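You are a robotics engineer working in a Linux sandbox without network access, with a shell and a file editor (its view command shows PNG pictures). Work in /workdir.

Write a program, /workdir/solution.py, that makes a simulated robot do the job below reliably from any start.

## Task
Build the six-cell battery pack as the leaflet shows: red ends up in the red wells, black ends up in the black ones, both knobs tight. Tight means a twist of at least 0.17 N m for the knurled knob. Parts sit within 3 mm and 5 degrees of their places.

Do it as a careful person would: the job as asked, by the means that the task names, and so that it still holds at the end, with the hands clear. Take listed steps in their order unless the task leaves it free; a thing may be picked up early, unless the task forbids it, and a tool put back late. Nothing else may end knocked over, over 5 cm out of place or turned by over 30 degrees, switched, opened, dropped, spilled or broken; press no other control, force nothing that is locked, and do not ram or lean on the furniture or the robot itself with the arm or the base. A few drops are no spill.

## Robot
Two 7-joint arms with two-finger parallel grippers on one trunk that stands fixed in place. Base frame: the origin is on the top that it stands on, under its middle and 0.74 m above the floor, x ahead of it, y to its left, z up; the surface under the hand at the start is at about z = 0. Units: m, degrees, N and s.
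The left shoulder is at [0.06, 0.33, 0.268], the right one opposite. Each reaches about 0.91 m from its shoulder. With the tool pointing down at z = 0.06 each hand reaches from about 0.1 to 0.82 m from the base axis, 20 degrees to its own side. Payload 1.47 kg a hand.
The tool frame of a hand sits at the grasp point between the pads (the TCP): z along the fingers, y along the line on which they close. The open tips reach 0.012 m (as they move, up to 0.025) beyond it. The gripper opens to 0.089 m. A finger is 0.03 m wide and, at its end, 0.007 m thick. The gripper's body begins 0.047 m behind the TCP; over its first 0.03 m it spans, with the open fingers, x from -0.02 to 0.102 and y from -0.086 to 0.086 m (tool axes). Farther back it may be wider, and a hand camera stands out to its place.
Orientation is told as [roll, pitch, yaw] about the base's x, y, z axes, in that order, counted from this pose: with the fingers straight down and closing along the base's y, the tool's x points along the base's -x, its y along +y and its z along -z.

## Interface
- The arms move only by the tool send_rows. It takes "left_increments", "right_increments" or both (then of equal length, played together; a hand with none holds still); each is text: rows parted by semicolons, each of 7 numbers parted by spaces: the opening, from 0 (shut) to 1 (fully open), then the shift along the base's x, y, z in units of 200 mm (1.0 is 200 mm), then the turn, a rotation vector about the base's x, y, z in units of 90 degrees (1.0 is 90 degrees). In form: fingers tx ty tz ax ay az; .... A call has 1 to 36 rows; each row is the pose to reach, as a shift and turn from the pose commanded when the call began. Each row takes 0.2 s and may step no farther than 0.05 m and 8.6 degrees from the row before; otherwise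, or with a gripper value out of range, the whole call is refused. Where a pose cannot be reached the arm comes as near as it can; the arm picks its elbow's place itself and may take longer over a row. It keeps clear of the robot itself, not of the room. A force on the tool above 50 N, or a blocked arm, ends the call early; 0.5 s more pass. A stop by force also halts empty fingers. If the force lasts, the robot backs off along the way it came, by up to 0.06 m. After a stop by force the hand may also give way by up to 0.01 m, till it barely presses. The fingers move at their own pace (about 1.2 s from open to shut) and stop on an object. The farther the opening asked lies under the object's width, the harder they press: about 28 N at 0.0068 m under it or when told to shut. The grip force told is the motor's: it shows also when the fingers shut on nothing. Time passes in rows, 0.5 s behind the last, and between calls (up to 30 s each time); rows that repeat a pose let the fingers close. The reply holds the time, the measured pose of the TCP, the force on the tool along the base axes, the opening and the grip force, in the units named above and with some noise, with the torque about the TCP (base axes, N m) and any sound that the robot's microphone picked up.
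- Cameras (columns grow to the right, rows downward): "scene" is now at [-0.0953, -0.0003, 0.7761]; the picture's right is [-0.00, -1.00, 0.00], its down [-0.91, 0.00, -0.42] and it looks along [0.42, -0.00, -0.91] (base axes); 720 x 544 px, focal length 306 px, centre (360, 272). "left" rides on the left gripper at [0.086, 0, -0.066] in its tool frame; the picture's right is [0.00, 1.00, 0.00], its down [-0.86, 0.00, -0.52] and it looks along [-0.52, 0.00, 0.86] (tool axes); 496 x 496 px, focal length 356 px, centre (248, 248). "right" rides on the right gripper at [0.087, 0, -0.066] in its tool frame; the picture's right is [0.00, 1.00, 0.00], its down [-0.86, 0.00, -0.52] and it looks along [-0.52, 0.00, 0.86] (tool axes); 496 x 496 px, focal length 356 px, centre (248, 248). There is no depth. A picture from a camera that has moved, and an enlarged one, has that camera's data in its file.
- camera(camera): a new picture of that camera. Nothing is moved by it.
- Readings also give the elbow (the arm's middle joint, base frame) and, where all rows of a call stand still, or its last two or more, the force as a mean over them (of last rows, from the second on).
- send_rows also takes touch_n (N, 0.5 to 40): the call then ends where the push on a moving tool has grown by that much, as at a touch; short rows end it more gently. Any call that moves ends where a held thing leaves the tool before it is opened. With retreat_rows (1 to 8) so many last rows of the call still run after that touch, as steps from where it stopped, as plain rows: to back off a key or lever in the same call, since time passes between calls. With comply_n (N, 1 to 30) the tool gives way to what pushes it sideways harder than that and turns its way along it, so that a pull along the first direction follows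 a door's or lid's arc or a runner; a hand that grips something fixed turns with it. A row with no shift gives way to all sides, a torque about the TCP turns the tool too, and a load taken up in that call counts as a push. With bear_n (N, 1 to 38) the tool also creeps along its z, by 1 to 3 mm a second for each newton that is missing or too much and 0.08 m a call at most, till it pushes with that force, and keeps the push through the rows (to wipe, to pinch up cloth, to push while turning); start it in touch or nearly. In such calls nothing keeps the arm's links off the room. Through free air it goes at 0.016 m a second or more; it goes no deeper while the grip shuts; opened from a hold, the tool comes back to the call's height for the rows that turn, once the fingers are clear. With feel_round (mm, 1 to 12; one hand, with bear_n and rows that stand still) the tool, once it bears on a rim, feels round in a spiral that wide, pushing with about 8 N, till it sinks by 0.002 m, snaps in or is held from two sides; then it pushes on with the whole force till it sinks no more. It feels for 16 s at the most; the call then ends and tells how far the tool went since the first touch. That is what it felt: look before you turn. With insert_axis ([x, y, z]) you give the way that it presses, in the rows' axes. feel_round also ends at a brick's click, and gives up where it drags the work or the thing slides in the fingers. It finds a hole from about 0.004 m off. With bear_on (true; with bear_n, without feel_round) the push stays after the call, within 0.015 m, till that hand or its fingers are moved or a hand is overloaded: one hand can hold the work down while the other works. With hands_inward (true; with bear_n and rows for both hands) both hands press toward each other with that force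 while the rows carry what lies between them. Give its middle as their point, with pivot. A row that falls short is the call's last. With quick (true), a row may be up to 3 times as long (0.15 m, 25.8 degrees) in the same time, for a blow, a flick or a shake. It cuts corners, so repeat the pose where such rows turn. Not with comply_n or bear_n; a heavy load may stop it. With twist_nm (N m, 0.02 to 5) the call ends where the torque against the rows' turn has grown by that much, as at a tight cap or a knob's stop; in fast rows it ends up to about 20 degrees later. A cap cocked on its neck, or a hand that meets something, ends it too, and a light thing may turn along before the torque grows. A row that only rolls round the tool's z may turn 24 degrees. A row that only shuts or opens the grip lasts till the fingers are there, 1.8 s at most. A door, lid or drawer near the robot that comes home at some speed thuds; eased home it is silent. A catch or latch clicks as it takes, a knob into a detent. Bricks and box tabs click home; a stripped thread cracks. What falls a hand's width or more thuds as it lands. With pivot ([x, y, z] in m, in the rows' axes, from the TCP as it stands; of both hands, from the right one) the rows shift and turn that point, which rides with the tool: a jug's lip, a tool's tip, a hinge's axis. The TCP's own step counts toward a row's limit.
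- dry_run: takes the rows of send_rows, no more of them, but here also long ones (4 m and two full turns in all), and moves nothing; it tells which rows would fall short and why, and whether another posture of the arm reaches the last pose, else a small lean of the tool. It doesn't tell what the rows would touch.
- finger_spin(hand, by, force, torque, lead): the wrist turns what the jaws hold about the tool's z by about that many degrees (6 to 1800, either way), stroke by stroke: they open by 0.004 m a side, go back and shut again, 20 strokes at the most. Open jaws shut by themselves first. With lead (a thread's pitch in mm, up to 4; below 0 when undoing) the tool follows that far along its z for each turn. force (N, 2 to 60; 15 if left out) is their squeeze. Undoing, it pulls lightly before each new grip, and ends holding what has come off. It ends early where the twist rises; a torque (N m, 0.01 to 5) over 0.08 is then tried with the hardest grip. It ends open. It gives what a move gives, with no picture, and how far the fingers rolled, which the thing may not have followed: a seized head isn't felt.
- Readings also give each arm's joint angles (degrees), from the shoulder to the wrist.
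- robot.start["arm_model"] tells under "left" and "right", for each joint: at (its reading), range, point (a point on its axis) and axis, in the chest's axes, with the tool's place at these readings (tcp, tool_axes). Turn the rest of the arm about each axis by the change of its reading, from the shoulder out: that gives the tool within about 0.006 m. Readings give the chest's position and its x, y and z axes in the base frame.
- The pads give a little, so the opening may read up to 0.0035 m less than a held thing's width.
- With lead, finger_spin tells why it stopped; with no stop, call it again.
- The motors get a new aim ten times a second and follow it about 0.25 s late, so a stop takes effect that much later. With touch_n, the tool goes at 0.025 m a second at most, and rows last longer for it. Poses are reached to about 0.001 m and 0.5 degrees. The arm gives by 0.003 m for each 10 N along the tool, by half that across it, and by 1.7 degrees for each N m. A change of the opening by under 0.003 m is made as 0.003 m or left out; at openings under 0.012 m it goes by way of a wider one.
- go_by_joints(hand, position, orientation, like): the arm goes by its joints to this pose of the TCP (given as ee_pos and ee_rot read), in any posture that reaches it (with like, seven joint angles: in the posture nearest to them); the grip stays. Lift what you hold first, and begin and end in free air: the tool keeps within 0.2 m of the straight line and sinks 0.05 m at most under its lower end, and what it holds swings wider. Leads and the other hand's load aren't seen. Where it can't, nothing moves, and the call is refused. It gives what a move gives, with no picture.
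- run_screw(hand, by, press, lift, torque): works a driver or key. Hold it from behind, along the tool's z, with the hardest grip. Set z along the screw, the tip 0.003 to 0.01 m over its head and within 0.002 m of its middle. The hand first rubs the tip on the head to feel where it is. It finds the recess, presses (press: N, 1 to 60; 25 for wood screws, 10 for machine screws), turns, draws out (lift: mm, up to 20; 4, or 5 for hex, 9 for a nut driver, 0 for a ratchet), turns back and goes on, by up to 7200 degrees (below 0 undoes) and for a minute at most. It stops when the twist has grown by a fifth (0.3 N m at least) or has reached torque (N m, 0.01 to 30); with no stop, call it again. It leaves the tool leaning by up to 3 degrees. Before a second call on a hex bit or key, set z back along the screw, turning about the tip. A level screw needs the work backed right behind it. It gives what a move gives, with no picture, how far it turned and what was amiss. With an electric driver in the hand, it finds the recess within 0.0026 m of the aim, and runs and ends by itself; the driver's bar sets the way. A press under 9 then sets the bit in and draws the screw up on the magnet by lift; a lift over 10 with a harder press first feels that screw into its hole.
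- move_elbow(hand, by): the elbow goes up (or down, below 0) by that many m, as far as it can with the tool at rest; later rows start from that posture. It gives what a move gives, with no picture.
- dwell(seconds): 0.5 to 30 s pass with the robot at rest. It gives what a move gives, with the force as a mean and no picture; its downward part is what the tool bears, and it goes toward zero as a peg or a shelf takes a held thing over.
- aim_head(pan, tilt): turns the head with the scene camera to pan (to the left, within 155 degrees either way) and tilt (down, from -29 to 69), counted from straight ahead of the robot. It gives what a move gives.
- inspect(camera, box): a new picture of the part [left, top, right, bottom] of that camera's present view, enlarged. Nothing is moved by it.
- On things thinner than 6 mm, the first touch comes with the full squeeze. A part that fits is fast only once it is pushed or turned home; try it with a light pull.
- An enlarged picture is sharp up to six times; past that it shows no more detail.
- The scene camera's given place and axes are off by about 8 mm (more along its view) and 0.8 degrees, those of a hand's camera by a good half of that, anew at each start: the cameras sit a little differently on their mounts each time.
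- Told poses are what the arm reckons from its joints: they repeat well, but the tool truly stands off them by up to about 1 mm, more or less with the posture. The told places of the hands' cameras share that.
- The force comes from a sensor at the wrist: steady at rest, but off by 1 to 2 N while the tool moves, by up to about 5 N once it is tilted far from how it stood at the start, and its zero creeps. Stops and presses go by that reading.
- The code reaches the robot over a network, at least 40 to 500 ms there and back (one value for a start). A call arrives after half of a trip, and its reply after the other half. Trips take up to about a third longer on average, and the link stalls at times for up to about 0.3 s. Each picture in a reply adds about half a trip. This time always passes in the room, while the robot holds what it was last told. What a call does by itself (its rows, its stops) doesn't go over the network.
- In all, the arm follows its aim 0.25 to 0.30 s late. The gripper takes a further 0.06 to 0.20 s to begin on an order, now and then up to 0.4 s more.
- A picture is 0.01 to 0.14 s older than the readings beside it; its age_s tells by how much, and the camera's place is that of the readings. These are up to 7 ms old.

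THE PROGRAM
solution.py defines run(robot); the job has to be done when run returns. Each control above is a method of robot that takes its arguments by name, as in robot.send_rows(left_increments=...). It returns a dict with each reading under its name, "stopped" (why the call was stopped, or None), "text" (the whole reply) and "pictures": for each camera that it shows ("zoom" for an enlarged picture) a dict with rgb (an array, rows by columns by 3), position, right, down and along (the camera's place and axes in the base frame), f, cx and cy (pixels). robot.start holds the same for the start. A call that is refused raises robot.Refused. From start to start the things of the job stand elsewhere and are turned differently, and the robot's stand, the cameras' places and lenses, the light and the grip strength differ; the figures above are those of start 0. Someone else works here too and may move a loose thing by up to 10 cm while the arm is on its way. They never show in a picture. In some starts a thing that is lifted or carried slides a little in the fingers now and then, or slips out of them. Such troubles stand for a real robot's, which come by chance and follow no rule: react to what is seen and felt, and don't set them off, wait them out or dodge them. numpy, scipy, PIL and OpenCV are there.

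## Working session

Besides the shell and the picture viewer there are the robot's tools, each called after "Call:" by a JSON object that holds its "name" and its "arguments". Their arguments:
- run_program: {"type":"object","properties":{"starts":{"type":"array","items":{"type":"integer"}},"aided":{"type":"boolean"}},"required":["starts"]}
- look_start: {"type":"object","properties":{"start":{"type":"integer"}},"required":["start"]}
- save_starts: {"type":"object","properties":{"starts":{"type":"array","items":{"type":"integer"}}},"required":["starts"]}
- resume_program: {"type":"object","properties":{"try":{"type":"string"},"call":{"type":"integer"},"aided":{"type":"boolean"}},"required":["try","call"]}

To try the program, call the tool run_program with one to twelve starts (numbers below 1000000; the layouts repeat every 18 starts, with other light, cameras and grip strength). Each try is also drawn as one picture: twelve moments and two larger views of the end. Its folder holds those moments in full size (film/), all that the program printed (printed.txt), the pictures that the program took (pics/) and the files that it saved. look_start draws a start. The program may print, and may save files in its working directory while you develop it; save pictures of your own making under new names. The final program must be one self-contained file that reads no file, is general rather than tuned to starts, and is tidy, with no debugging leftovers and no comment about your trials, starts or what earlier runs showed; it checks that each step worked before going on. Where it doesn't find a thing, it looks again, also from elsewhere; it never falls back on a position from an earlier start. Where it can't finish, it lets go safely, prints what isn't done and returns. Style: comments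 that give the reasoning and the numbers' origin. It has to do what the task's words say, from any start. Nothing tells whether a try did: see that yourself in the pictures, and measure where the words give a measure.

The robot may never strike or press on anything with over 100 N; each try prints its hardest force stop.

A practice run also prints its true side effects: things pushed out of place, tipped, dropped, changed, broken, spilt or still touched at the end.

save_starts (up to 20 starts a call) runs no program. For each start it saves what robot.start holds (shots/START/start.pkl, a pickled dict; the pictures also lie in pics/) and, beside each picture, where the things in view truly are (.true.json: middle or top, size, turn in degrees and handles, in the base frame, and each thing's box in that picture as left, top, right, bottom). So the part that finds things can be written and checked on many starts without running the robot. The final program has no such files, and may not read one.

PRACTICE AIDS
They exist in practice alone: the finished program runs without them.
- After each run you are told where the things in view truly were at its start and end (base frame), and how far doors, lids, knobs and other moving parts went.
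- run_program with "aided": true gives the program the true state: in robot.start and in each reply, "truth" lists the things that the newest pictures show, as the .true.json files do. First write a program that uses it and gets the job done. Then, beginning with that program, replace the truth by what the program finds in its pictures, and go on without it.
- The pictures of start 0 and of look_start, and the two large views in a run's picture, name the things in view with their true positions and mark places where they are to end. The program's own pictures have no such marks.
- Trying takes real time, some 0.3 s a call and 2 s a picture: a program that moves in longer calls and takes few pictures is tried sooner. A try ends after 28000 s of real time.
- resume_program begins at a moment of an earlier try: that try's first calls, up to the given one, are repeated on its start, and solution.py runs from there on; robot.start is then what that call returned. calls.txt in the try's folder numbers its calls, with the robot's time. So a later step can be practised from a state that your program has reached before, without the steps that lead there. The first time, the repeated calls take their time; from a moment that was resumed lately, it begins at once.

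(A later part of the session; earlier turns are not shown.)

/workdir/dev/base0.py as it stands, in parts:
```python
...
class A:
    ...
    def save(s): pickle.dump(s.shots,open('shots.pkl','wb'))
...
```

Call:
{"name": "run_program", "arguments": {"starts": [0]}}

```text
start 0: the program ran to its end; ended at 30 s after 27 calls; force stops 0; side effects: none; picture: runs/003_start0/film.png
truly, at the start (base frame, m): round cell middle [0.143, 0.077, 0.01], turned -93.0 degrees; round cell middle [0.138, 0.167, 0.011], turned -92.0 degrees; round cell middle [0.285, 0.165, 0.047], turned 10.0 degrees; round cell middle [0.355, 0.26, 0.047], turned 60.0 degrees; round cell middle [0.355, 0.2, 0.047], turned 110.0 degrees; round cell middle [0.379, 0.112, 0.047], turned -93.0 degrees; cell grid middle [0.371, 0.0, 0.019], turned -86.0 degrees; contact bridge middle [0.267, -0.296, 0.016], turned 17.0 degrees; contact bridge middle [0.177, -0.078, 0.016], turned -52.0 degrees; contact bridge middle [0.385, -0.252, 0.018], turned -160.0 degrees; pack cover middle [0.25, -0.13, 0.025], turned -90.0 degrees; knurled knob middle [0.255, 0.29, 0.019], turned 110.0 degrees; blue plug middle [0.362, 0.698, 0.008], turned -180.0 degrees; red plug middle [0.242, 0.709, 0.007], turned -180.0 degrees; yellow plug middle [0.282, 0.77, 0.006], turned -180.0 degrees; pack leaflet middle [0.552, 0.001, 0.133], turned -92.0 degrees
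truly, at the end (base frame, m): round cell middle [0.143, 0.077, 0.01], turned -93.0 degrees; round cell middle [0.138, 0.167, 0.011], turned -92.0 degrees; round cell middle [0.285, 0.165, 0.047], turned 10.0 degrees; round cell middle [0.355, 0.26, 0.047], turned 60.0 degrees; round cell middle [0.355, 0.2, 0.047], turned 110.0 degrees; round cell middle [0.379, 0.112, 0.047], turned -93.0 degrees; cell grid middle [0.371, 0.0, 0.019], turned -86.0 degrees; contact bridge middle [0.267, -0.296, 0.016], turned 17.0 degrees; contact bridge middle [0.177, -0.078, 0.016], turned -52.0 degrees; contact bridge middle [0.385, -0.252, 0.018], turned -160.0 degrees; pack cover middle [0.25, -0.13, 0.025], turned -90.0 degrees; knurled knob middle [0.255, 0.29, 0.019], turned 110.0 degrees; knurled knob middle [0.397, 0.282, 0.019], turned -172.0 degrees; pack kit board middle [0.3, 0.02, 0.017], turned -90.0 degrees; cell carrier middle [0.27, 0.027, 0.063], turned -90.0 degrees; pack leaflet middle [0.552, 0.001, 0.133], turned -92.0 degrees
3, 0.2]
right_ft_force: [0.6, 1.1, 0.2]
right_mean force: [0.39, 1.75, -0.1]
right_moment: [-0.12, 0.04, 0.07]
right_opening: 0.0887
right_grasp_force: 0.1
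right_joint angles: [59.0, 16.5, -16.8, 112.5, 25.7, 77.7, -149.6]
right_elbow: [0.1411, -0.225, 0.535]
right joints allow a turn about the tool's z of: [350.0, -30.0]
chest position: [-0.0001, 0.0001, 0.268]
chest axes: [[1.0, 0.0, 0.0], [0.0, 1.0, 0.0], [0.0, 0.0, 1.0]]
head pan, tilt: [-0.3, 65.3]
shot 0 carrier top (496, 496, 3) 0.6s
['stopped', 'text', 'taken', 'pictures']
shot 1 carrier top z (496, 496, 3) 0.5s
move right [0.2278 0.02   0.1579] err [ 0.4 -0.4  0.1] [-0.  -0.2 -0.2] None F [0.3, -0.1, -0.1] op 0.0887 0.1 t 6.5 [] 1.7s
shot 2 carrier front (496, 496, 3) 0.7s
move right [ 0.27   -0.0222  0.1579] err [ 0.4 -0.4 -0.4] [-0.1   0.19  0.05] None F [0.3, 0.6, 0.4] op 0.0887 0.1 t 10.1 [] 1.9s
shot 3 carrier side (496, 496, 3) 0.6s
move right [ 0.2395 -0.1481  0.1067] err [ 0.1  0.2 -0.3] [-0.09  0.05  0.1 ] None F [0.7, 0.3, 0.1] op 0.0887 0.0 t 12.0 [] 1.3s
shot 4 cover (496, 496, 3) 0.7s
move right [ 0.267  -0.2918  0.0788] err [-14.9  77.3  15. ] [  5.58  -1.39 -16.06] None F [0.5, 0.1, 0.3] op 0.0887 0.0 t 13.3 [] 0.8s
shot 5 bridge (496, 496, 3) 0.5s
move right [0.3916 0.     0.1304] err [-15.1  76.9  15. ] [ -8.18  -5.3  -13.89] None F [0.4, 0.8, 0.0] op 0.0887 0.0 t 16.8 [] 1.8s
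shot 6 grid (496, 496, 3) 0.6s
move left [0.2338 0.3023 0.1238] err [ 0.1 -0.4  0. ] [-0.05 -0.09  0.  ] None F [0.0, 0.0, 0.0] op 0.0887 0.1 t 19.2 [] 1.7s
shot 7 knob (496, 496, 3) 0.7s
move left [0.1649 0.167  0.0849] err [ 68.2 132.9  38. ] [ -6.65 -24.07 -28.99] None F [0.1, 0.2, -0.1] op 0.0887 0.0 t 20.1 [] 0.7s
shot 8 cell (496, 496, 3) 0.6s
move left [0.3 0.3 0.3] err [ 68.3 133.7  38.3] [  4.33 -23.69 -29.54] None F [0.2, -0.1, -0.1] op 0.0887 0.0 t 22.4 [] 1.3s
move left [0.3 0.3 0.3] err [ 68.2 133.2  37.9] [  4.29 -24.11 -29.56] None F [0.1, -0.2, -0.1] op 0.0887 0.0 t 23.8 [] 0.8s
shot 9 fingers 1 (496, 496, 3) 0.9s
move left [0.3 0.3 0.3] err [ 68.2 133.2  37.8] [  4.29 -24.11 -29.56] None F [0.1, -0.1, -0.2] op 0.0527 0.1 t 25.9 [] 1.5s
shot 10 fingers 0.6 (496, 496, 3) 0.7s
move left [0.3 0.3 0.3] err [ 68.2 133.2  37.8] [  4.29 -24.11 -29.56] None F [0.1, 0.0, -0.2] op 0.0267 0.0 t 27.8 [] 0.9s
shot 11 fingers 0.3 (496, 496, 3) 0.5s
move left [0.3 0.3 0.3] err [ 68.2 133.2  38.7] [  4.39 -24.13 -29.54] None F [0.2, -0.1, -0.2] op 0.0 23.1 t 29.9 [] 1.2s
shot 12 fingers 0 (496, 496, 3) 0.5s
```

```bash
cd /workdir; ls runs/003_start0; head -8 runs/003_start0/printed.txt | cut -c1-300; cat > dev/mont.py <<'EOF'
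import sys,pickle
from PIL import Image, ImageDraw
def mont(ims,out,cols=3,labels=None,size=None):
    ims=[Image.fromarray(i) if not isinstance(i,Image.Image) else i for i in ims]
    if size: ims=[i.resize((size,int(size*i.height/i.width)),Image.LANCZOS) for i in ims]
    w=max(i.width for i in ims);h=max(i.height for i in ims)
    M=Image.new('RGB',(w*cols,h*((len(ims)+cols-1)//cols)))
    for k,i in enumerate(ims):
        i=i.copy()
        if labels: ImageDraw.Draw(i).text((3,3),str(labels[k]),fill=(255,0,255))
        M.paste(i,((k%cols)*w,(k//cols)*h))
    M.save(out)
if __name__=='__main__':
    S=pickle.load(open(sys.argv[1]+'/shots.pkl','rb')); idx=[int(i) for i in sys.argv[2].split(',')]
    mont([S[i]['pic']['rgb'] for i in idx],'/tmp/v.png',int(sys.argv[3]) if len(sys.argv)>3 else 3,[f"{i} {S[i]['tag']}" for i in idx])
EOF
python3 dev/mont.py runs/003_start0 1,2,3,4,7,12
```

```text
calls.txt
film
film.png
pics
printed.txt
shots.pkl
solution.py
/workdir/runs/003_start0 True 2 3.13.15 (main, Aug  5 2026, 12:25:43) [GCC 15.3.0]
move left [0.3  0.45 0.3 ] err [-0.3 -1.  -0.5] [ 0.  -0.1 -0.1] None F [0.0, 0.1, 0.0] op 0.0887 0.2 t 1.9 [] 1.4s
move right [0.3094 0.02   0.1391] err [-0.2  0.1 -0.1] [0.17 0.2  0.1 ] None F [0.6, 1.1, 0.2] op 0.0887 0.1 t 4.1 [] 1.3s
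time: 4.1
left_ee_pos: [0.2998, 0.4496, 0.2994]
left_ee_rot: [-0.1, -0.1, 0.1]
left_ft_force: [0.2, 0.1, -0.1]
left_mean force: [0.14, 0.11, -0.04]
```

View /tmp/v.png

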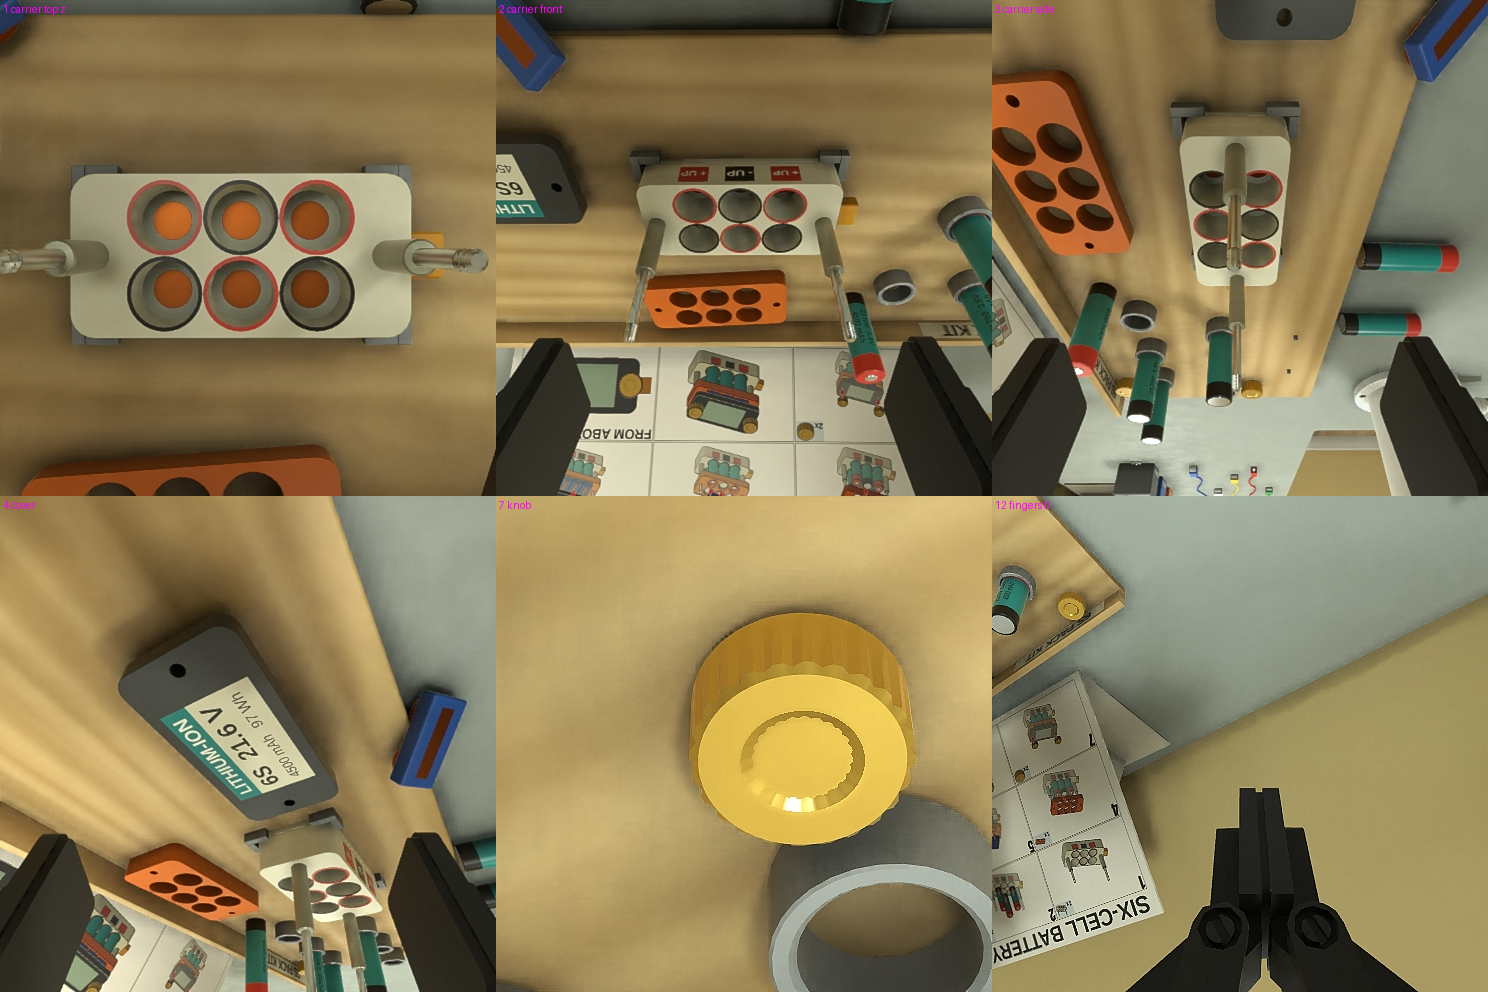

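```bash
cd /workdir
cat > dev/kin.py <<'EOF'
import numpy as np
from scipy.spatial.transform import Rotation as Rot
DOWN = np.diag([-1.0, 1.0, -1.0])
UP = np.array([0.0, 0.0, 1.0])
def rot(v):
    return Rot.from_rotvec(v).as_matrix()
def rotvec(R):
    return Rot.from_matrix(R).as_rotvec()
def rz(deg):
    return rot(UP*np.radians(deg))
class Chain:
    def __init__(self, model, chest, axes):
        A=np.array(axes).T
        self.at=np.radians(model['at']); self.range=np.radians(model['range'])
        self.points=np.array(model['point'])@A.T+chest
        self.axes=np.array(model['axis'])@A.T; self.axes/=np.linalg.norm(self.axes,axis=1)[:,None]
        self.tcp=A@model['tcp']+chest
        self.tool=Rot.from_matrix(A@np.array(model['tool_axes']).T).as_matrix()
    def forward(self,q):
        R=np.eye(3); t=np.zeros(3); P=[];W=[]
        for p,w,d in zip(self.points,self.axes,q-self.at):
            P.append(R@p+t);W.append(R@w)
            S=rot(w*d); t=t+R@(p-S@p); R=R@S
        return R@self.tcp+t,R@self.tool,np.array(P),np.array(W)
EOF
cat > /tmp/t.py <<'EOF'
import sys,pickle; sys.path.insert(0,'dev')
from kin import *
np.set_printoptions(precision=4,suppress=True)
for s in (0,5):
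  st=pickle.load(open(f'shots/{s}/start.pkl','rb'))
  for h in ('left','right'):
    c=Chain(st['arm_model'][h],st['chest position'],st['chest axes'])
    print(h,st[h+'_joint angles'],c.forward(c.at)[0],st[h+'_ee_pos'])
    p,R,P,W=c.forward(np.zeros(7)); print(p,R.ravel()); print(np.c_[P,W])
S=pickle.load(open('runs/003_start0/shots.pkl','rb'))
for s in S:
    h=s['cam'];r=s['read']
    print(s['tag'],r[h+'_ee_pos'],r[h+'_ee_rot'],r[h+'_joint angles'])
print(S[5]['read']['text'][:400]); print(S[8]['read']['text'][:400]); print(S[5]['read'].keys())
print(S[5]['read']['text'][-600:])
EOF
python3 /tmp/t.py
```

```text
left [-34.0, -15.2, -18.0, 125.9, -5.0, 68.7, 130.4] [0.2958 0.6543 0.2647] [0.2959, 0.6543, 0.2647]
[-0.0412  0.3301  1.1504] [-1.      0.0004  0.0001 -0.0004 -1.     -0.      0.0001 -0.      1.    ]
[[ 0.0598  0.3301  0.268   0.      0.     -1.    ]
 [ 0.0598  0.3301  0.268  -0.0004  1.      0.    ]
 [ 0.0597  0.3301  0.561  -0.      0.     -1.    ]
 [ 0.1123  0.3301  0.5611 -0.0005  1.      0.    ]
 [ 0.0348  0.3301  0.9036 -0.0001  0.0001 -1.    ]
 [ 0.0348  0.3301  0.9036 -0.0003  1.      0.    ]
 [-0.0412  0.3301  1.0006 -0.0001  0.     -1.    ]]
right [56.6, -21.0, -19.0, 123.8, -6.8, 76.3, -139.6] [ 0.3729 -0.1185  0.3059] [0.373, -0.1186, 0.3061]
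[-0.041  -0.3299  1.1504] [-1.      0.0004  0.0001 -0.0004 -1.     -0.      0.0001 -0.      1.    ]
[[ 0.06   -0.3299  0.268   0.      0.      1.    ]
 [ 0.06   -0.3299  0.268  -0.0004  1.      0.    ]
 [ 0.0601 -0.3298  0.561   0.0001  0.      1.    ]
 [ 0.1126 -0.3298  0.5611 -0.0005  1.      0.    ]
 [ 0.0351 -0.3299  0.9036  0.0001 -0.      1.    ]
 [ 0.0351 -0.3299  0.9036 -0.0004  1.      0.    ]
 [-0.0409 -0.3299  1.0006  0.0001 -0.      1.    ]]
left [73.3, -28.4, -56.4, 120.0, -24.0, 77.9, -154.3] [0.4662 0.296  0.2895] [0.466, 0.2962, 0.2895]
[-0.041   0.3299  1.1503] [-1.      0.0006  0.0001 -0.0006 -1.     -0.      0.0001 -0.      1.    ]
[[ 0.0599  0.3299  0.2679  0.      0.     -1.    ]
 [ 0.0599  0.3299  0.2679 -0.0005  1.      0.    ]
 [ 0.0599  0.3299  0.561  -0.0001 -0.     -1.    ]
 [ 0.1124  0.3299  0.5609 -0.0005  1.     -0.    ]
 [ 0.0349  0.3299  0.9035 -0.0001  0.     -1.    ]
 [ 0.0349  0.3299  0.9035 -0.0006  1.      0.    ]
 [-0.041   0.3298  1.0005 -0.0001  0.     -1.    ]]
right [47.7, -19.2, -11.0, 119.8, -3.7, 79.2, -142.1] [ 0.3749 -0.1137  0.3262] [0.3751, -0.1134, 0.3263]
[-0.0407 -0.3302  1.1502] [-1.      0.0003  0.0001 -0.0003 -1.     -0.      0.0001 -0.      1.    ]
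[[ 0.0601 -0.3301  0.2679  0.      0.      1.    ]
 [ 0.0601 -0.3301  0.2679 -0.0004  1.      0.    ]
 [ 0.0602 -0.33    0.5609  0.     -0.      1.    ]
 [ 0.1127 -0.33    0.561  -0.0004  1.      0.    ]
 [ 0.0353 -0.3301  0.9035  0.0001 -0.      1.    ]
 [ 0.0353 -0.3301  0.9035 -0.0004  1.      0.    ]
 [-0.0407 -0.3301  1.0004  0.0001 -0.      1.    ]]
carrier top [0.3092, 0.0201, 0.139] [0.2, 31.3, 0.2] [59.0, 16.5, -16.8, 112.5, 25.7, 77.7, -149.6]
carrier top z [0.3092, 0.0201, 0.139] [0.2, 31.3, 0.2] [59.0, 16.5, -16.8, 112.5, 25.7, 77.7, -149.6]
carrier front [0.2282, 0.0196, 0.158] [0.0, -14.1, -0.2] [70.0, -13.1, 0.2, 144.8, -18.8, 45.0, -96.7]
carrier side [0.2704, -0.0226, 0.1575] [0.2, -13.8, 90.0] [124.8, -58.5, -69.3, 148.6, -57.3, 59.4, -175.5]
cover [0.2396, -0.1479, 0.1064] [0.0, -13.8, 60.1] [86.6, -70.2, -60.2, 174.8, -64.6, 60.1, -155.9]
bridge [0.2521, -0.2145, 0.0938] [-0.6, -9.6, 74.0] [85.9, -116.1, -74.7, 173.5, -79.4, 108.1, -175.7]
grid [0.3765, 0.0769, 0.1454] [-7.7, 14.7, -16.3] [171.3, -73.5, -86.9, 94.0, -57.3, 96.1, -77.5]
knob [0.2339, 0.3019, 0.1238] [0.0, -4.0, -30.0] [-9.2, -75.5, 22.1, 181.1, 24.9, 71.4, 139.6]
cell [0.2331, 0.2999, 0.1229] [-0.3, -3.6, -29.5] [-9.0, -74.9, 22.6, 180.9, 25.3, 71.4, 140.4]
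fingers 1 [0.3682, 0.4332, 0.3379] [10.8, -21.8, -32.1] [-27.6, -48.6, 0.9, 145.4, 14.8, 63.0, 118.7]
fingers 0.6 [0.3682, 0.4332, 0.3378] [10.8, -21.8, -32.1] [-27.6, -48.6, 0.9, 145.4, 14.8, 63.0, 118.7]
fingers 0.3 [0.3682, 0.4332, 0.3378] [10.8, -21.8, -32.1] [-27.6, -48.6, 0.9, 145.4, 14.8, 63.0, 118.7]
fingers 0 [0.3682, 0.4332, 0.3387] [10.9, -21.8, -32.1] [-26.7, -48.6, 0.3, 145.3, 14.0, 63.0, 119.4]
time: 13.3
left_ee_pos: [0.2998, 0.4497, 0.2994]
left_ee_rot: [-0.1, 0.0, 0.0]
left_ft_force: [0.0, 0.1, 0.1]
left_moment: [-0.02, 0.01, -0.01]
left_opening: 0.0887
left_grasp_force: 0.1
left_joint angles: [-28.6, -42.3, 1.5, 140.7, 1.1, 81.5, 152.3]
left_elbow: [-0.078, 0.253, 0.5202]
right_ee_pos: [0.2521, -0.2145, 0.0938]
right_ee_rot: [-0.6, -9.6, 74.0]
right_ft_force: [0.5, 0.1, 0.3]
right_mo
time: 20.1
left_ee_pos: [0.2331, 0.2999, 0.1229]
left_ee_rot: [-0.3, -3.6, -29.5]
left_ft_force: [0.1, 0.2, -0.1]
left_moment: [-0.03, 0.0, 0.0]
left_opening: 0.0887
left_grasp_force: 0.0
left_joint angles: [-9.0, -74.9, 22.6, 180.9, 25.3, 71.4, 140.4]
left_elbow: [-0.204, 0.2681, 0.3912]
left hand out of reach, approached as far as the arm can: row 1 (row 1: the arm would meet the robot's body; s
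dict_keys(['stopped', 'text', 'time', 'left_ee_pos', 'left_ee_rot', 'left_ft_force', 'left_moment', 'left_opening', 'left_grasp_force', 'left_joint angles', 'left_elbow', 'right_ee_pos', 'right_ee_rot', 'right_ft_force', 'right_moment', 'right_opening', 'right_grasp_force', 'right_joint angles', 'right_elbow', 'right hand out of reach, approached as far as the arm can', "right joints allow a turn about the tool's z of", 'chest position', 'chest axes', 'head pan, tilt'])

right_ee_rot: [-0.6, -9.6, 74.0]
right_ft_force: [0.5, 0.1, 0.3]
right_moment: [-0.02, 0.08, 0.0]
right_opening: 0.0887
right_grasp_force: 0.0
right_joint angles: [85.9, -116.1, -74.7, 173.5, -79.4, 108.1, -175.7]
right_elbow: [0.0909, -0.602, 0.152]
right hand out of reach, approached as far as the arm can: row 2 (row 2: joint 2, 7 at its end (1 is at the shoulder); short by 0.005 m and 1.0 degrees)
right joints allow a turn about the tool's z of: [360.0, 0.0]
chest position: [-0.0001, 0.0001, 0.268]
chest axes: [[1.0, 0.0, 0.0], [0.0, 1.0, 0.0], [0.0, 0.0, 1.0]]
head pan, tilt: [-0.3, 65.3]
```

```bash
mkdir -p /workdir/src && cd /workdir; cat > src/10_geom.py <<'EOF'
import itertools

import cv2
import numpy as np
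from scipy.spatial.transform import Rotation

MM = 0.001
X, Y, Z = np.eye(3)
DOWN = np.diag([-1.0, 1.0, -1.0])  # tool axes at roll = pitch = yaw = 0


# ---------------------------------------------------------------- geometry
# A pose is a 4 x 4 matrix; lengths are in metres and angles in degrees.

def unit(v):
    v = np.asarray(v, float)
    return v / np.maximum(np.linalg.norm(v, axis=-1, keepdims=True), 1e-12)


def turn(axis, degrees):
    return Rotation.from_rotvec(unit(axis) * np.radians(degrees)).as_matrix()


def rotvec(R):
    return Rotation.from_matrix(R).as_rotvec()


def pose(R=None, p=(0, 0, 0)):
    T = np.eye(4)
    if R is not None:
        T[:3, :3] = R
    T[:3, 3] = p
    return T


def inv(T):
    return pose(T[:3, :3].T, -T[:3, :3].T @ T[:3, 3])


def apply(T, points):
    return np.asarray(points, float) @ T[:3, :3].T + T[:3, 3]


def shifted(T, by):
    return pose(T[:3, :3], T[:3, 3] + by)


def nudged(T, step):
    """T shifted by step[:3] and turned about its own origin by the rotation vector step[3:]."""
    return pose(Rotation.from_rotvec(step[3:]).as_matrix() @ T[:3, :3], T[:3, 3] + step[:3])


def angle(a, b):
    return float(np.degrees(np.arccos(np.clip(unit(a) @ unit(b), -1, 1))))


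def swing(a, b):
    """The shortest turn that takes direction a to direction b."""
    axis = np.cross(a, b)
    if np.linalg.norm(axis) < 1e-9:
        axis = np.cross(a, X if abs(unit(a)[0]) < 0.9 else Y)
    return turn(axis, angle(a, b))


def heading(v):
    return float(np.degrees(np.arctan2(v[1], v[0])))


def wrap(degrees, period=360.0):
    return (degrees + period / 2) % period - period / 2


def apart(A, B):
    """Distance and angle between two poses."""
    return (float(np.linalg.norm(A[:3, 3] - B[:3, 3])),
            float(np.degrees(np.linalg.norm(rotvec(A[:3, :3] @ B[:3, :3].T)))))


def tool_axes(along, closing):
    z = unit(along)
    y = unit(closing - (closing @ z) * z)
    return np.column_stack([np.cross(y, z), y, z])


EOF
cat > src/20_chain.py <<'EOF'
# ---------------------------------------------------------------- arm kinematics

class Chain:
    """One arm's joints, from robot.start["arm_model"]; used to judge poses before they are tried."""

    def __init__(self, model, chest):
        self.at = np.array(model["at"], float)
        self.range = np.array(model["range"], float)
        self.points = apply(chest, model["point"])
        self.axes = unit(np.array(model["axis"]) @ chest[:3, :3].T)
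        axes = Rotation.from_matrix(np.array(model["tool_axes"]).T).as_matrix()
        self.tool = chest @ pose(axes, model["tcp"])
        self.shoulder = self.points[0]
        self.sense = np.sign(self.axes[0, 2])  # the left arm counts its roll joints the other way

    def forward(self, q):
        """For n sets of joint angles: the tool's axes and place, and each joint's point and axis."""
        n = len(q)
        R, t = np.tile(np.eye(3), (n, 1, 1)), np.zeros((n, 3))
        points, axes = np.zeros((n, 7, 3)), np.zeros((n, 7, 3))
        for j, (p, w) in enumerate(zip(self.points, self.axes)):
            points[:, j], axes[:, j] = R @ p + t, R @ w
            K = np.cross(np.eye(3), w)
            a = np.radians(q[:, j] - self.at[j])[:, None, None]
            R = R @ (np.eye(3) + np.sin(a) * K + (1 - np.cos(a)) * K @ K)
            t = points[:, j] - R @ p
        return R @ self.tool[:3, :3], R @ self.tool[:3, 3] + t, points, axes

    def solve(self, poses):
        """Elbow-up joint angles (joint 3 at zero) for the poses, and the room left to the nearest limit."""
        poses = np.asarray(poses).reshape(-1, 4, 4)
        goal_R, goal_p = poses[:, :3, :3], poses[:, :3, 3]
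        out = goal_p - 0.25 * goal_R[:, :, 2] - self.shoulder
        q = np.tile([0.0, -10, 0, 125, 0, 65, 0], (len(poses), 1))
        q[:, 0] = self.sense * np.degrees(np.arctan2(out[:, 1], out[:, 0]))
        R, _, _, axes = self.forward(q)
        twist = Rotation.from_matrix(np.swapaxes(R, 1, 2) @ goal_R).as_quat()
        sign = np.sign(np.einsum("ni,ni->n", axes[:, 6], R[:, :, 2]))
        q[:, 6] = wrap(sign * 2 * np.degrees(np.arctan2(twist[:, 2], twist[:, 3])))
        free = [0, 1, 3, 4, 5, 6]
        for _ in range(24):
            R, p, points, axes = self.forward(q)
            spin = Rotation.from_matrix(goal_R @ np.swapaxes(R, 1, 2)).as_rotvec()
            error = np.hstack([goal_p - p, 0.3 * spin])
            if np.abs(error).max() < 2e-4:
                break
            J = np.concatenate([np.cross(axes, p[:, None] - points), 0.3 * axes], 2)[:, free]
            step = np.linalg.solve(J @ np.swapaxes(J, 1, 2) + 2e-4 * np.eye(6), J @ error[:, :, None])[:, :, 0]
            q[:, free] += np.degrees(step / np.maximum(1, np.abs(step).max(1, keepdims=True) / 0.4))
        q[:, 6] = wrap(q[:, 6])
        room = np.minimum(q - self.range[:, 0], self.range[:, 1] - q).min(1)
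        room[np.abs(error).max(1) > 2 * MM] = -180
        return q, room


EOF
cat > dev/base1.py <<'EOF'
import pickle,time,os,sys
class A:
    def __init__(s,robot):
        s.r=robot; s.last=robot.start; s.open={'left':1.,'right':1.}; s.shots=[]
        st=robot.start; chest=pose(np.array(st['chest axes']).T,st['chest position'])
        s.chain={h:Chain(st['arm_model'][h],chest) for h in s.open}
        s.truth=st.get('truth')
    def pose(s,h): return pose(Rotation.from_euler('xyz',s.last[h+'_ee_rot'],degrees=True).as_matrix()@DOWN,s.last[h+'_ee_pos'])
    def rows(s,h,T0,Ts):
        return ';'.join(' '.join('%.5f'%v for v in [s.open[h],*((T[:3,3]-T0[:3,3])/0.2),*(np.degrees(rotvec(T[:3,:3]@T0[:3,:3].T))/90)]) for T in Ts)
    def path(s,h,T,step=0.04):
        T0=s.pose(h); c=s.chain[h]; q0=np.array(s.last[h+'_joint angles']); q1,room=c.solve(T)
        qs=q0+np.linspace(0,1,30)[:,None]*(q1[0]-q0)
        def split(R):
            S=swing(-Z,R[:,2]); return rotvec(S),heading(-(S.T@R)[:,0])
        ys=np.unwrap([split(R)[1] for R in c.forward(qs)[0]],period=360)
        (s0,y0),(s1,y1)=split(T0[:3,:3]),split(T[:3,:3])
        dy=ys[-1]-ys[0]; dy+=wrap(y1-y0-dy)
        n=int(np.ceil(max(1,np.linalg.norm(T[:3,3]-T0[:3,3])/step,(abs(dy)+np.degrees(np.linalg.norm(s1-s0)))/8)))
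        return [pose(Rotation.from_rotvec(s0+(s1-s0)*f).as_matrix()@turn(Z,y0+dy*f)@DOWN,T0[:3,3]+(T[:3,3]-T0[:3,3])*f) for f in np.arange(1,n+1)/n],q1[0],room[0]
    def move(s,h,T=None,o=None,step=0.04,hold=1,**kw):
        T=s.pose(h) if T is None else T
        if o is not None: s.open[h]=o
        Ts,q1,room=s.path(h,T,step); Ts+= [T]*hold
        t=time.time()
        for k in range(0,len(Ts),20):
            s.last=s.r.send_rows(**{h+'_increments':s.rows(h,s.pose(h),Ts[k:k+20])},**kw)
            short=[k+str(v) for k,v in s.last.items() if 'out of reach' in k]
            if s.last['stopped'] or short: break
        Q=s.pose(h)
        print('move',h[0],np.round(T[:3,3],4),'err',np.round((Q-T)[:3,3]*1e3,1),'%.2f'%apart(Q,T)[1],s.last['stopped'] or '',short or '','q',np.round(s.last[h+'_joint angles']),'ik',np.round(q1),'F',s.last[h+'_ft_force'],'op',s.last[h+'_opening'],s.last[h+'_grasp_force'],'%.1fs'%(time.time()-t))
        return s.last
    def travel(s,h,T,z=0.2):
        T0=s.pose(h)
        if T0[2,3]<z-0.01: s.move(h,shifted(T0,Z*(z-T0[2,3])),hold=0)
        if T[2,3]<z: s.move(h,shifted(T,Z*(z-T[2,3])),hold=0)
        s.move(h,T,hold=2)
    def shot(s,cam,tag,box=None):
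        r=s.r.camera(camera=cam) if box is None else s.r.inspect(camera=cam,box=[int(v) for v in box])
        pic=r['pictures'][cam if box is None else 'zoom']
        s.shots.append(dict(tag=tag,cam=cam,pic=pic,read={k:v for k,v in s.last.items() if k not in('pictures','arm_model')},truth=r.get('truth')))
        return r
    def save(s): pickle.dump(s.shots,open('shots.pkl','wb'))
    def lookpose(s,target,dist,tilt,yaw):
        R=turn(Z,yaw)@turn(Y,31.1-tilt)@DOWN
        c=np.array(target)-dist*R@np.array([-0.517,0,0.856])
        return pose(R,c-R@np.array([0.086,0,-0.066]))
def cbox(w): return [248-w/2,248-w/2,248+w/2,248+w/2]
EOF
cat > /tmp/e.py <<'EOF'
def run(robot):
    a=A(robot)
    C=np.array([0.27,0.02,0.05])
    a.travel('left',pose(turn(Z,180)@DOWN,[0.28,0.45,0.3]),0.3)
    for o in (1,0.8,0.6,0.4,0.25,0.15,0):
        a.move('left',o=o,hold=3); a.shot('left','fingers %g'%o)
        w=min(246,60+o*260); a.shot('left','fingers z %g'%o,[248-w,496-min(496,max(2*w,230)),248+w,496] if w>115 else [133,266,363,496])
    a.move('left',o=1)
    for yaw,tilt in ((0,31),(-45,31),(-90,31),(-90,5),(-135,25),(-180,15),(-200,31),(-240,31),(-270,45),(-90,55)):
        T=a.lookpose(C,0.2,tilt,yaw)
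        a.travel('right',T,0.15); a.shot('right','carrier %d %d'%(yaw,tilt),cbox(270))
    def views(h,name,P,dist,w,vs):
        for k,(yaw,tilt) in enumerate(vs):
            a.travel(h,a.lookpose(P,dist,tilt,yaw),0.15 if k==0 else 0); a.shot(h,'%s %d %d'%(name,yaw,tilt),cbox(w))
    views('right','grid',[0.371,0,0.026],0.19,260,[(0,10),(0,40),(-80,31)])
    views('right','cover',[0.25,-0.13,0.025],0.19,260,[(-90,10),(-90,50),(-150,40),(-180,60)])
    views('right','bridge',[0.385,-0.252,0.018],0.17,130,[(-90,5),(-90,45),(-60,60)])
    views('right','bridge30',[0.267,-0.296,0.016],0.17,130,[(-90,31),(-90,60),(-150,55)])
    T0=a.pose('right')
    r=robot.dry_run(right_increments=a.rows('right',T0,[shifted(T0,Z*0.1),shifted(T0,[-0.2,0,0.1]),shifted(T0,[0.9,0,0.1])])); print(r)
    r=robot.dry_run(right_increments=a.rows('right',T0,[shifted(T0,Z*0.1)])); print(r)
    a.travel('right',pose(turn(Z,-90)@DOWN,[0.33,-0.2,0.2]),0.2)
    # look at the right gripper from the left hand
    for yaw in (-90,-180,0):
        a.move('right',pose(turn(Z,yaw)@DOWN,[0.33,-0.2,0.2]))
        if yaw==-90: a.travel('left',a.lookpose([0.33,-0.2,0.3],0.4,90,-90),0.3)
        a.shot('left','gripper %d'%yaw)
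    a.travel('right',pose(turn(Z,180)@DOWN,[0.28,-0.45,0.3]),0.3)
    a.travel('left',pose(turn(Z,90)@DOWN,[0.28,0.2,0.3]),0.3)
    views('left','knob',[0.255,0.29,0.019],0.17,90,[(90,5),(90,55)])
    views('left','cell',[0.138,0.167,0.01],0.17,180,[(110,31),(180,31),(45,31)])
    views('left','red',[0.379,0.112,0.05],0.2,150,[(0,40),(90,31)])
    views('left','ring',[0.285,0.19,0.04],0.2,220,[(90,40),(0,45)])
    a.save()
EOF
cat src/10_geom.py src/20_chain.py dev/base1.py /tmp/e.py > solution.py; cat > /tmp/t.py <<'EOF'
exec(open('/workdir/solution.py').read())
np.set_printoptions(precision=3,suppress=True,linewidth=150)
class R: start=pickle.load(open('shots/0/start.pkl','rb'))
a=A(R)
for h,T in [('left',pose(turn(Z,180)@DOWN,[0.28,0.45,0.3])),('left',a.lookpose([0.33,-0.2,0.3],0.4,90,-90)),('left',a.lookpose([0.138,0.167,0.01],0.17,31,45))]+[('right',a.lookpose([0.27,0.02,0.05],0.2,t,y)) for y,t in ((0,31),(-45,31),(-90,31),(-90,5),(-135,25),(-180,15),(-200,31),(-240,31),(-270,45),(-90,55))]:
    t=time.time();Ts,q,room=a.path(h,T); print(len(Ts),T[:3,3],q,room,time.time()-t)
EOF
python3 /tmp/t.py
```

```text
23 [0.28 0.45 0.3 ] [-28.529 -46.035   0.    142.646  -0.007  83.38  -28.551] 38.354206947553365 0.007444858551025391
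19 [0.33  0.099 0.339] [  8.316 -40.465   0.    150.285  62.332  73.071  76.7  ] 30.715383847813598 0.007306814193725586
40 [0.137 0.166 0.09 ] [ 64.829 -57.769   0.    182.667   0.108  55.065 -70.257] -1.6667102286945976 0.009295225143432617
6 [0.253 0.02  0.155] [  61.075   -7.705    0.     138.158    0.117   49.589 -118.973] 42.84245431705196 0.007372140884399414
7 [0.258 0.032 0.155] [ 61.272  -5.319   0.    135.644   0.128  49.639 -73.782] 45.355876146985906 0.0073544979095458984
12 [0.27  0.037 0.155] [ 60.175  -3.464   0.    133.625   0.067  49.744 -29.84 ] 47.37478334200631 0.014444351196289062
15 [ 0.27  -0.011  0.152] [ 52.982 -21.355   0.    158.563  36.93   26.131 -68.086] 22.436750390922782 0.007830619812011719
18 [0.274 0.024 0.156] [ 59.39   -8.92    0.    140.897  -2.258  42.129  16.016] 40.10302893576309 0.0069124698638916016
25 [0.258 0.02  0.156] [ 66.521 -11.117   0.    143.841 -21.96   42.86   82.166] 37.15882100132413 0.007819890975952148
26 [0.286 0.014 0.155] [ 56.697  -5.486   0.    135.824  -0.126  49.632  76.806] 45.17588260401001 0.00735020637512207
31 [0.279 0.005 0.155] [ 56.892  -7.617   0.    138.067  -0.115  49.589 116.995] 42.93329964081218 0.007772922515869141
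36 [ 0.27  -0.022  0.148] [ 52.577 -19.057   0.    153.896  14.736  34.92  131.264] 27.103671048894654 0.007800579071044922
15 [0.27  0.079 0.139] [ 67.266  20.824   0.    103.517  -9.197  78.035 -19.015] 77.48282549253061 0.007565498352050781
```

```bash
cd /workdir; sed -i "s/\[0.138,0.167,0.01\],0.17,180,\[(110,31),(180,31),(45,31)\]/[0.143,0.077,0.01],0.17,180,[(110,31),(180,31),(60,31)]/" /tmp/e.py; cat src/10_geom.py src/20_chain.py dev/base1.py /tmp/e.py > solution.py
```

```text
(no output)
```

Call:
{"name": "run_program", "arguments": {"starts": [0]}}

```text
start 0: the program ran to its end; ended at 165 s after 123 calls; force stops 0; side effects: none; picture: runs/004_start0/film.png
truly, at the start (base frame, m): round cell middle [0.143, 0.077, 0.01], turned -93.0 degrees; round cell middle [0.138, 0.167, 0.011], turned -92.0 degrees; round cell middle [0.285, 0.165, 0.047], turned 10.0 degrees; round cell middle [0.355, 0.26, 0.047], turned 60.0 degrees; round cell middle [0.355, 0.2, 0.047], turned 110.0 degrees; round cell middle [0.379, 0.112, 0.047], turned -93.0 degrees; cell grid middle [0.371, 0.0, 0.019], turned -86.0 degrees; contact bridge middle [0.267, -0.296, 0.016], turned 17.0 degrees; contact bridge middle [0.177, -0.078, 0.016], turned -52.0 degrees; contact bridge middle [0.385, -0.252, 0.018], turned -160.0 degrees; pack cover middle [0.25, -0.13, 0.025], turned -90.0 degrees; knurled knob middle [0.255, 0.29, 0.019], turned 110.0 degrees; blue plug middle [0.362, 0.698, 0.008], turned -180.0 degrees; red plug middle [0.242, 0.709, 0.007], turned -180.0 degrees; yellow plug middle [0.282, 0.77, 0.006], turned -180.0 degrees; pack leaflet middle [0.552, 0.001, 0.133], turned -92.0 degrees
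truly, at the end (base frame, m): round cell middle [0.143, 0.077, 0.01], turned -93.0 degrees; round cell middle [0.138, 0.167, 0.011], turned -92.0 degrees; round cell middle [0.285, 0.165, 0.047], turned 10.0 degrees; round cell middle [0.355, 0.26, 0.047], turned 60.0 degrees; round cell middle [0.355, 0.2, 0.047], turned 110.0 degrees; round cell middle [0.379, 0.112, 0.047], turned -93.0 degrees; cell grid middle [0.371, 0.0, 0.019], turned -86.0 degrees; contact bridge middle [0.267, -0.296, 0.016], turned 17.0 degrees; contact bridge middle [0.177, -0.078, 0.016], turned -52.0 degrees; contact bridge middle [0.385, -0.252, 0.018], turned -160.0 degrees; pack cover middle [0.25, -0.13, 0.025], turned -90.0 degrees; knurled knob middle [0.255, 0.29, 0.019], turned 110.0 degrees; cell carrier middle [0.27, 0.027, 0.063], turned -90.0 degrees; pack kit board middle [0.3, 0.02, 0.017], turned -90.0 degrees; ball bearing middle [0.245, -0.505, 0.023], turned -90.0 degrees; wound stator middle [0.331, -0.531, 0.025], turned -55.0 degrees
s
move l [0.255  0.3233 0.15  ] err [-0.9 -1.  -0.4] 0.48   q [ 18. -67. -48. 171. -17.  70. -88.] ik [ -25.  -49.    0.  170.   25.   73. -125.] F [0.1, -0.3, -0.2] op 0.0887 0.1 1.3s
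move l [0.255  0.3233 0.0912] err [0.5 1.  0.4] 0.34   q [ 18. -56. -57. 176. -24.  56. -93.] ik [ -22.  -39.    0.  175.   29.   58. -131.] F [0.0, -0.2, -0.1] op 0.0887 0.1 0.9s
move l [0.255  0.2561 0.0909] err [ 0.2 -0.5 -0.3] 0.38   q [ 41. -28.  -3. 167. -23.  58. -36.] ik [ 38. -28.   0. 167. -22.  58. -37.] F [-0.2, 0.4, 0.0] op 0.0887 0.0 1.4s
move l [0.2552 0.2556 0.15  ] err [-0.9  0.3 -0.4] 0.28   q [ 44. -37.  -3. 162. -21.  72. -39.] ik [ 40. -37.   0. 162. -19.  72. -41.] F [0.0, 0.0, -0.2] op 0.0887 0.0 0.8s
move l [0.1436 0.0754 0.15  ] err [ 0.2 -0.1  1. ] 0.46   q [ 58. -37.  14. 162.  10.  55.  -6.] ik [ 72. -36.   0. 162.  -0.  54.   2.] F [-0.5, 0.0, 0.3] op 0.0887 0.1 1.1s
move l [0.1436 0.0754 0.0895] err [ 0.4  0.7 -0.1] 0.24   q [ 58. -28.  15. 168.  12.  39.  -6.] ik [ 72. -27.   0. 168.  -0.  39.   2.] F [0.0, -0.1, 0.0] op 0.0887 0.0 1.2s
move l [0.1448 0.077  0.0895] err [ 0.4 -0.6 -0.4] 0.28   q [ 47. -30.  29. 167.  21.  41.  56.] ik [ 72. -27.   0. 168.  -0.  39.  72.] F [0.0, -0.2, -0.2] op 0.0887 0.1 1.4s
move l [0.1421 0.0755 0.0895] err [-0.3  0.2 -0.2] 0.30   q [ 68. -27.   5. 168.   4.  39. -51.] ik [ 72. -27.   0. 168.   0.  39. -48.] F [0.0, 0.0, -0.1] op 0.0887 0.1 2.3s
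move l [0.1418 0.0757 0.15  ] err [-0.2  0.2  0.1] 0.22   q [ 68. -37.   5. 163.   4.  54. -51.] ik [ 72. -37.   0. 163.   0.  54. -48.] F [-0.1, -0.2, -0.3] op 0.0887 0.2 0.8s
move l [0.3455 0.112  0.1512] err [ 0.3 -0.4 -0.5] 0.50   q [  64.  -21.  -24.  152.  -22.   43. -124.] ik [  40.  -20.    0.  152.   -9.   41. -134.] F [-0.1, 0.0, -0.1] op 0.0887 0.0 1.6s
move l [0.379  0.0948 0.1552] err [ 0.1 -0.1  0.4] 0.25   q [ 54.  -9. -17. 139.  -3.  49. -51.] ik [ 36.  -8.   0. 139.   0.  49. -54.] F [0.0, 0.1, -0.1] op 0.0887 0.2 2.2s
move l [0.285  0.1565 0.15  ] err [-0.3  0.5  0.4] 0.20   q [ 54. -27. -11. 155. -14.  59. -38.] ik [ 42. -26.   0. 155.  -8.  58. -43.] F [-0.3, 0.0, -0.1] op 0.0887 0.0 0.9s
move l [0.285  0.1565 0.1412] err [-0.1 -0.2 -0.5] 0.10   q [ 54. -26. -12. 155. -14.  57. -38.] ik [ 42. -25.   0. 155.  -8.  56. -43.] F [-0.2, 0.0, -0.1] op 0.0887 0.0 0.8s
move l [0.2428 0.19   0.1379] err [-0.1  0.1  0.1] 0.14   q [  64.  -62.  -22.  176.  -35.   59. -111.] ik [  45.  -59.    0.  178.  -13.   52. -128.] F [0.0, -0.1, -0.3] op 0.0887 0.0 2.0s
```

```bash
cd /workdir; grep -n -A0 "{'stopped\|reach" runs/004_start0/printed.txt | cut -c1-900; python3 - <<'EOF'
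import pickle
S=pickle.load(open('runs/004_start0/shots.pkl','rb'))
print([(i,s['tag']) for i,s in enumerate(S)])
EOF
python3 dev/mont.py runs/004_start0 22,24,28,33,35,36
```

```text
44:{'stopped': None, 'text': "right hand would fall short: row 2, 3 (row 2: the arm would meet the robot's body; short by 0.05 m and 0.0 degrees; no clear posture reaches the last pose from here)", 'right hand would fall short': "row 2, 3 (row 2: the arm would meet the robot's body; short by 0.05 m and 0.0 degrees; no clear posture reaches the last pose from here)", 'pictures': {}}
45:{'stopped': None, 'text': 'every row is in reach', 'every row is in reach': '', 'pictures': {}}
[(0, 'fingers 1'), (1, 'fingers z 1'), (2, 'fingers 0.8'), (3, 'fingers z 0.8'), (4, 'fingers 0.6'), (5, 'fingers z 0.6'), (6, 'fingers 0.4'), (7, 'fingers z 0.4'), (8, 'fingers 0.25'), (9, 'fingers z 0.25'), (10, 'fingers 0.15'), (11, 'fingers z 0.15'), (12, 'fingers 0'), (13, 'fingers z 0'), (14, 'carrier 0 31'), (15, 'carrier -45 31'), (16, 'carrier -90 31'), (17, 'carrier -90 5'), (18, 'carrier -135 25'), (19, 'carrier -180 15'), (20, 'carrier -200 31'), (21, 'carrier -240 31'), (22, 'carrier -270 45'), (23, 'carrier -90 55'), (24, 'grid 0 10'), (25, 'grid 0 40'), (26, 'grid -80 31'), (27, 'cover -90 10'), (28, 'cover -90 50'), (29, 'cover -150 40'), (30, 'cover -180 60'), (31, 'bridge -90 5'), (32, 'bridge -90 45'), (33, 'bridge -60 60'), (34, 'bridge30 -90 31'), (35, 'bridge30 -90 60'), (36, 'bridge30 -150 55'), (37, 'gripper -90'), (38, 'gripper -180'), (39, 'gripper 0'), (40, 'knob 90 5'), (41, 'knob 90 55'), (42, 'cell 110 31'), (43, 'cell 180 31'), (44, 'cell 60 31'), (45, 'red 0 40'), (46, 'red 90 31'), (47, 'ring 90 40'), (48, 'ring 0 45')]
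```

View /tmp/v.png

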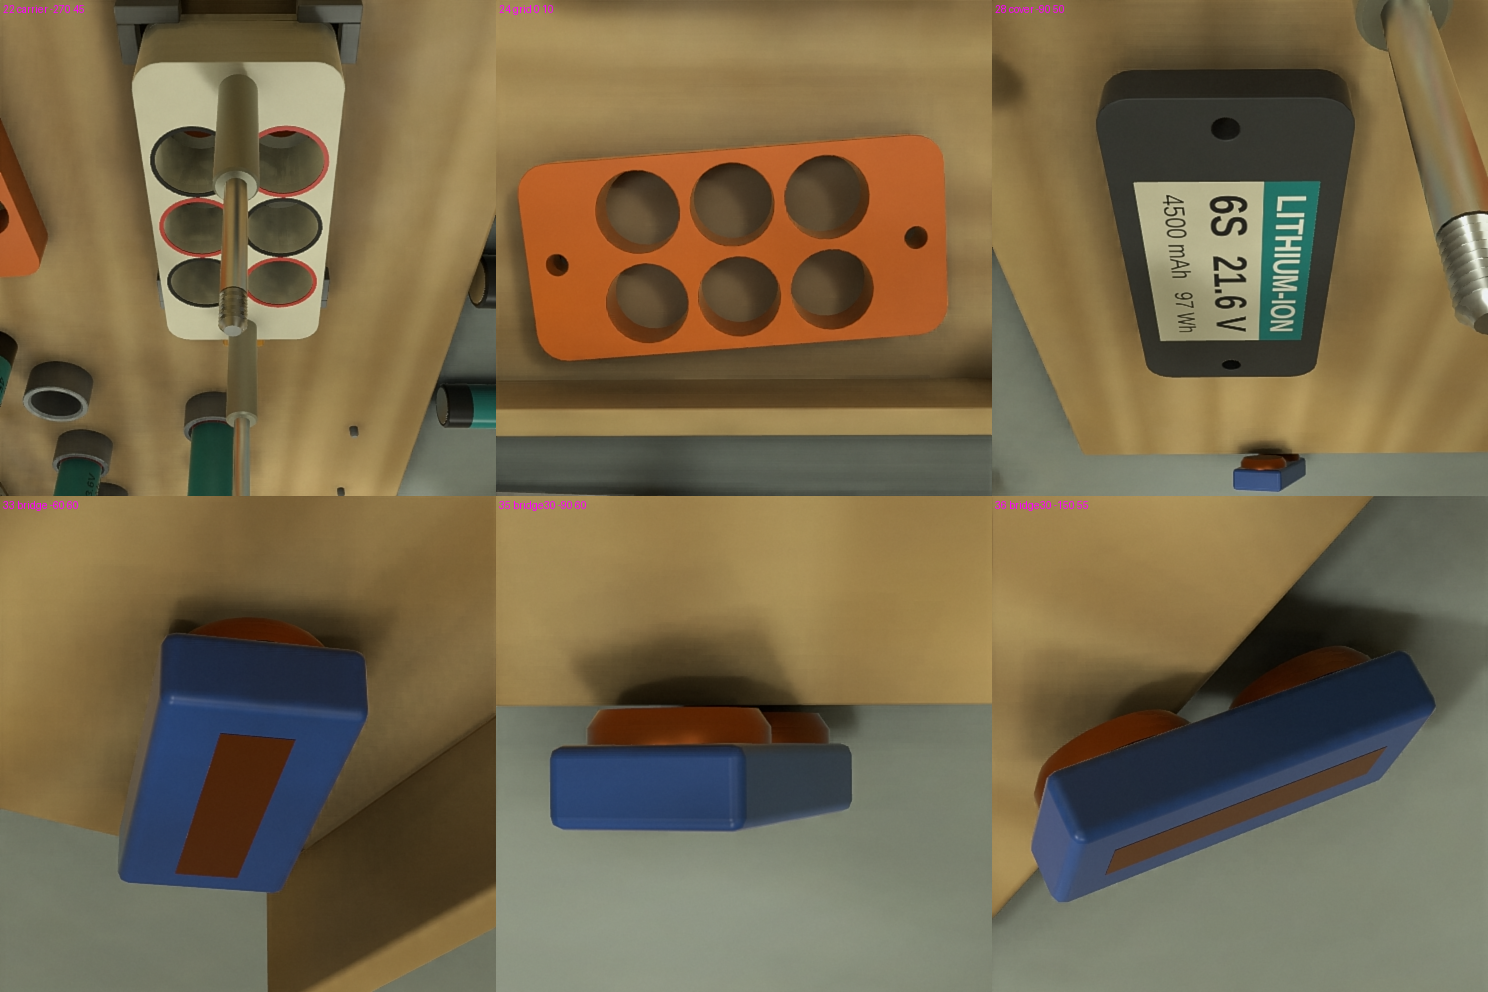

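```bash
cd /workdir; python3 dev/mont.py runs/004_start0 37,38,9,43,45,47
```

```text
(no output)
```

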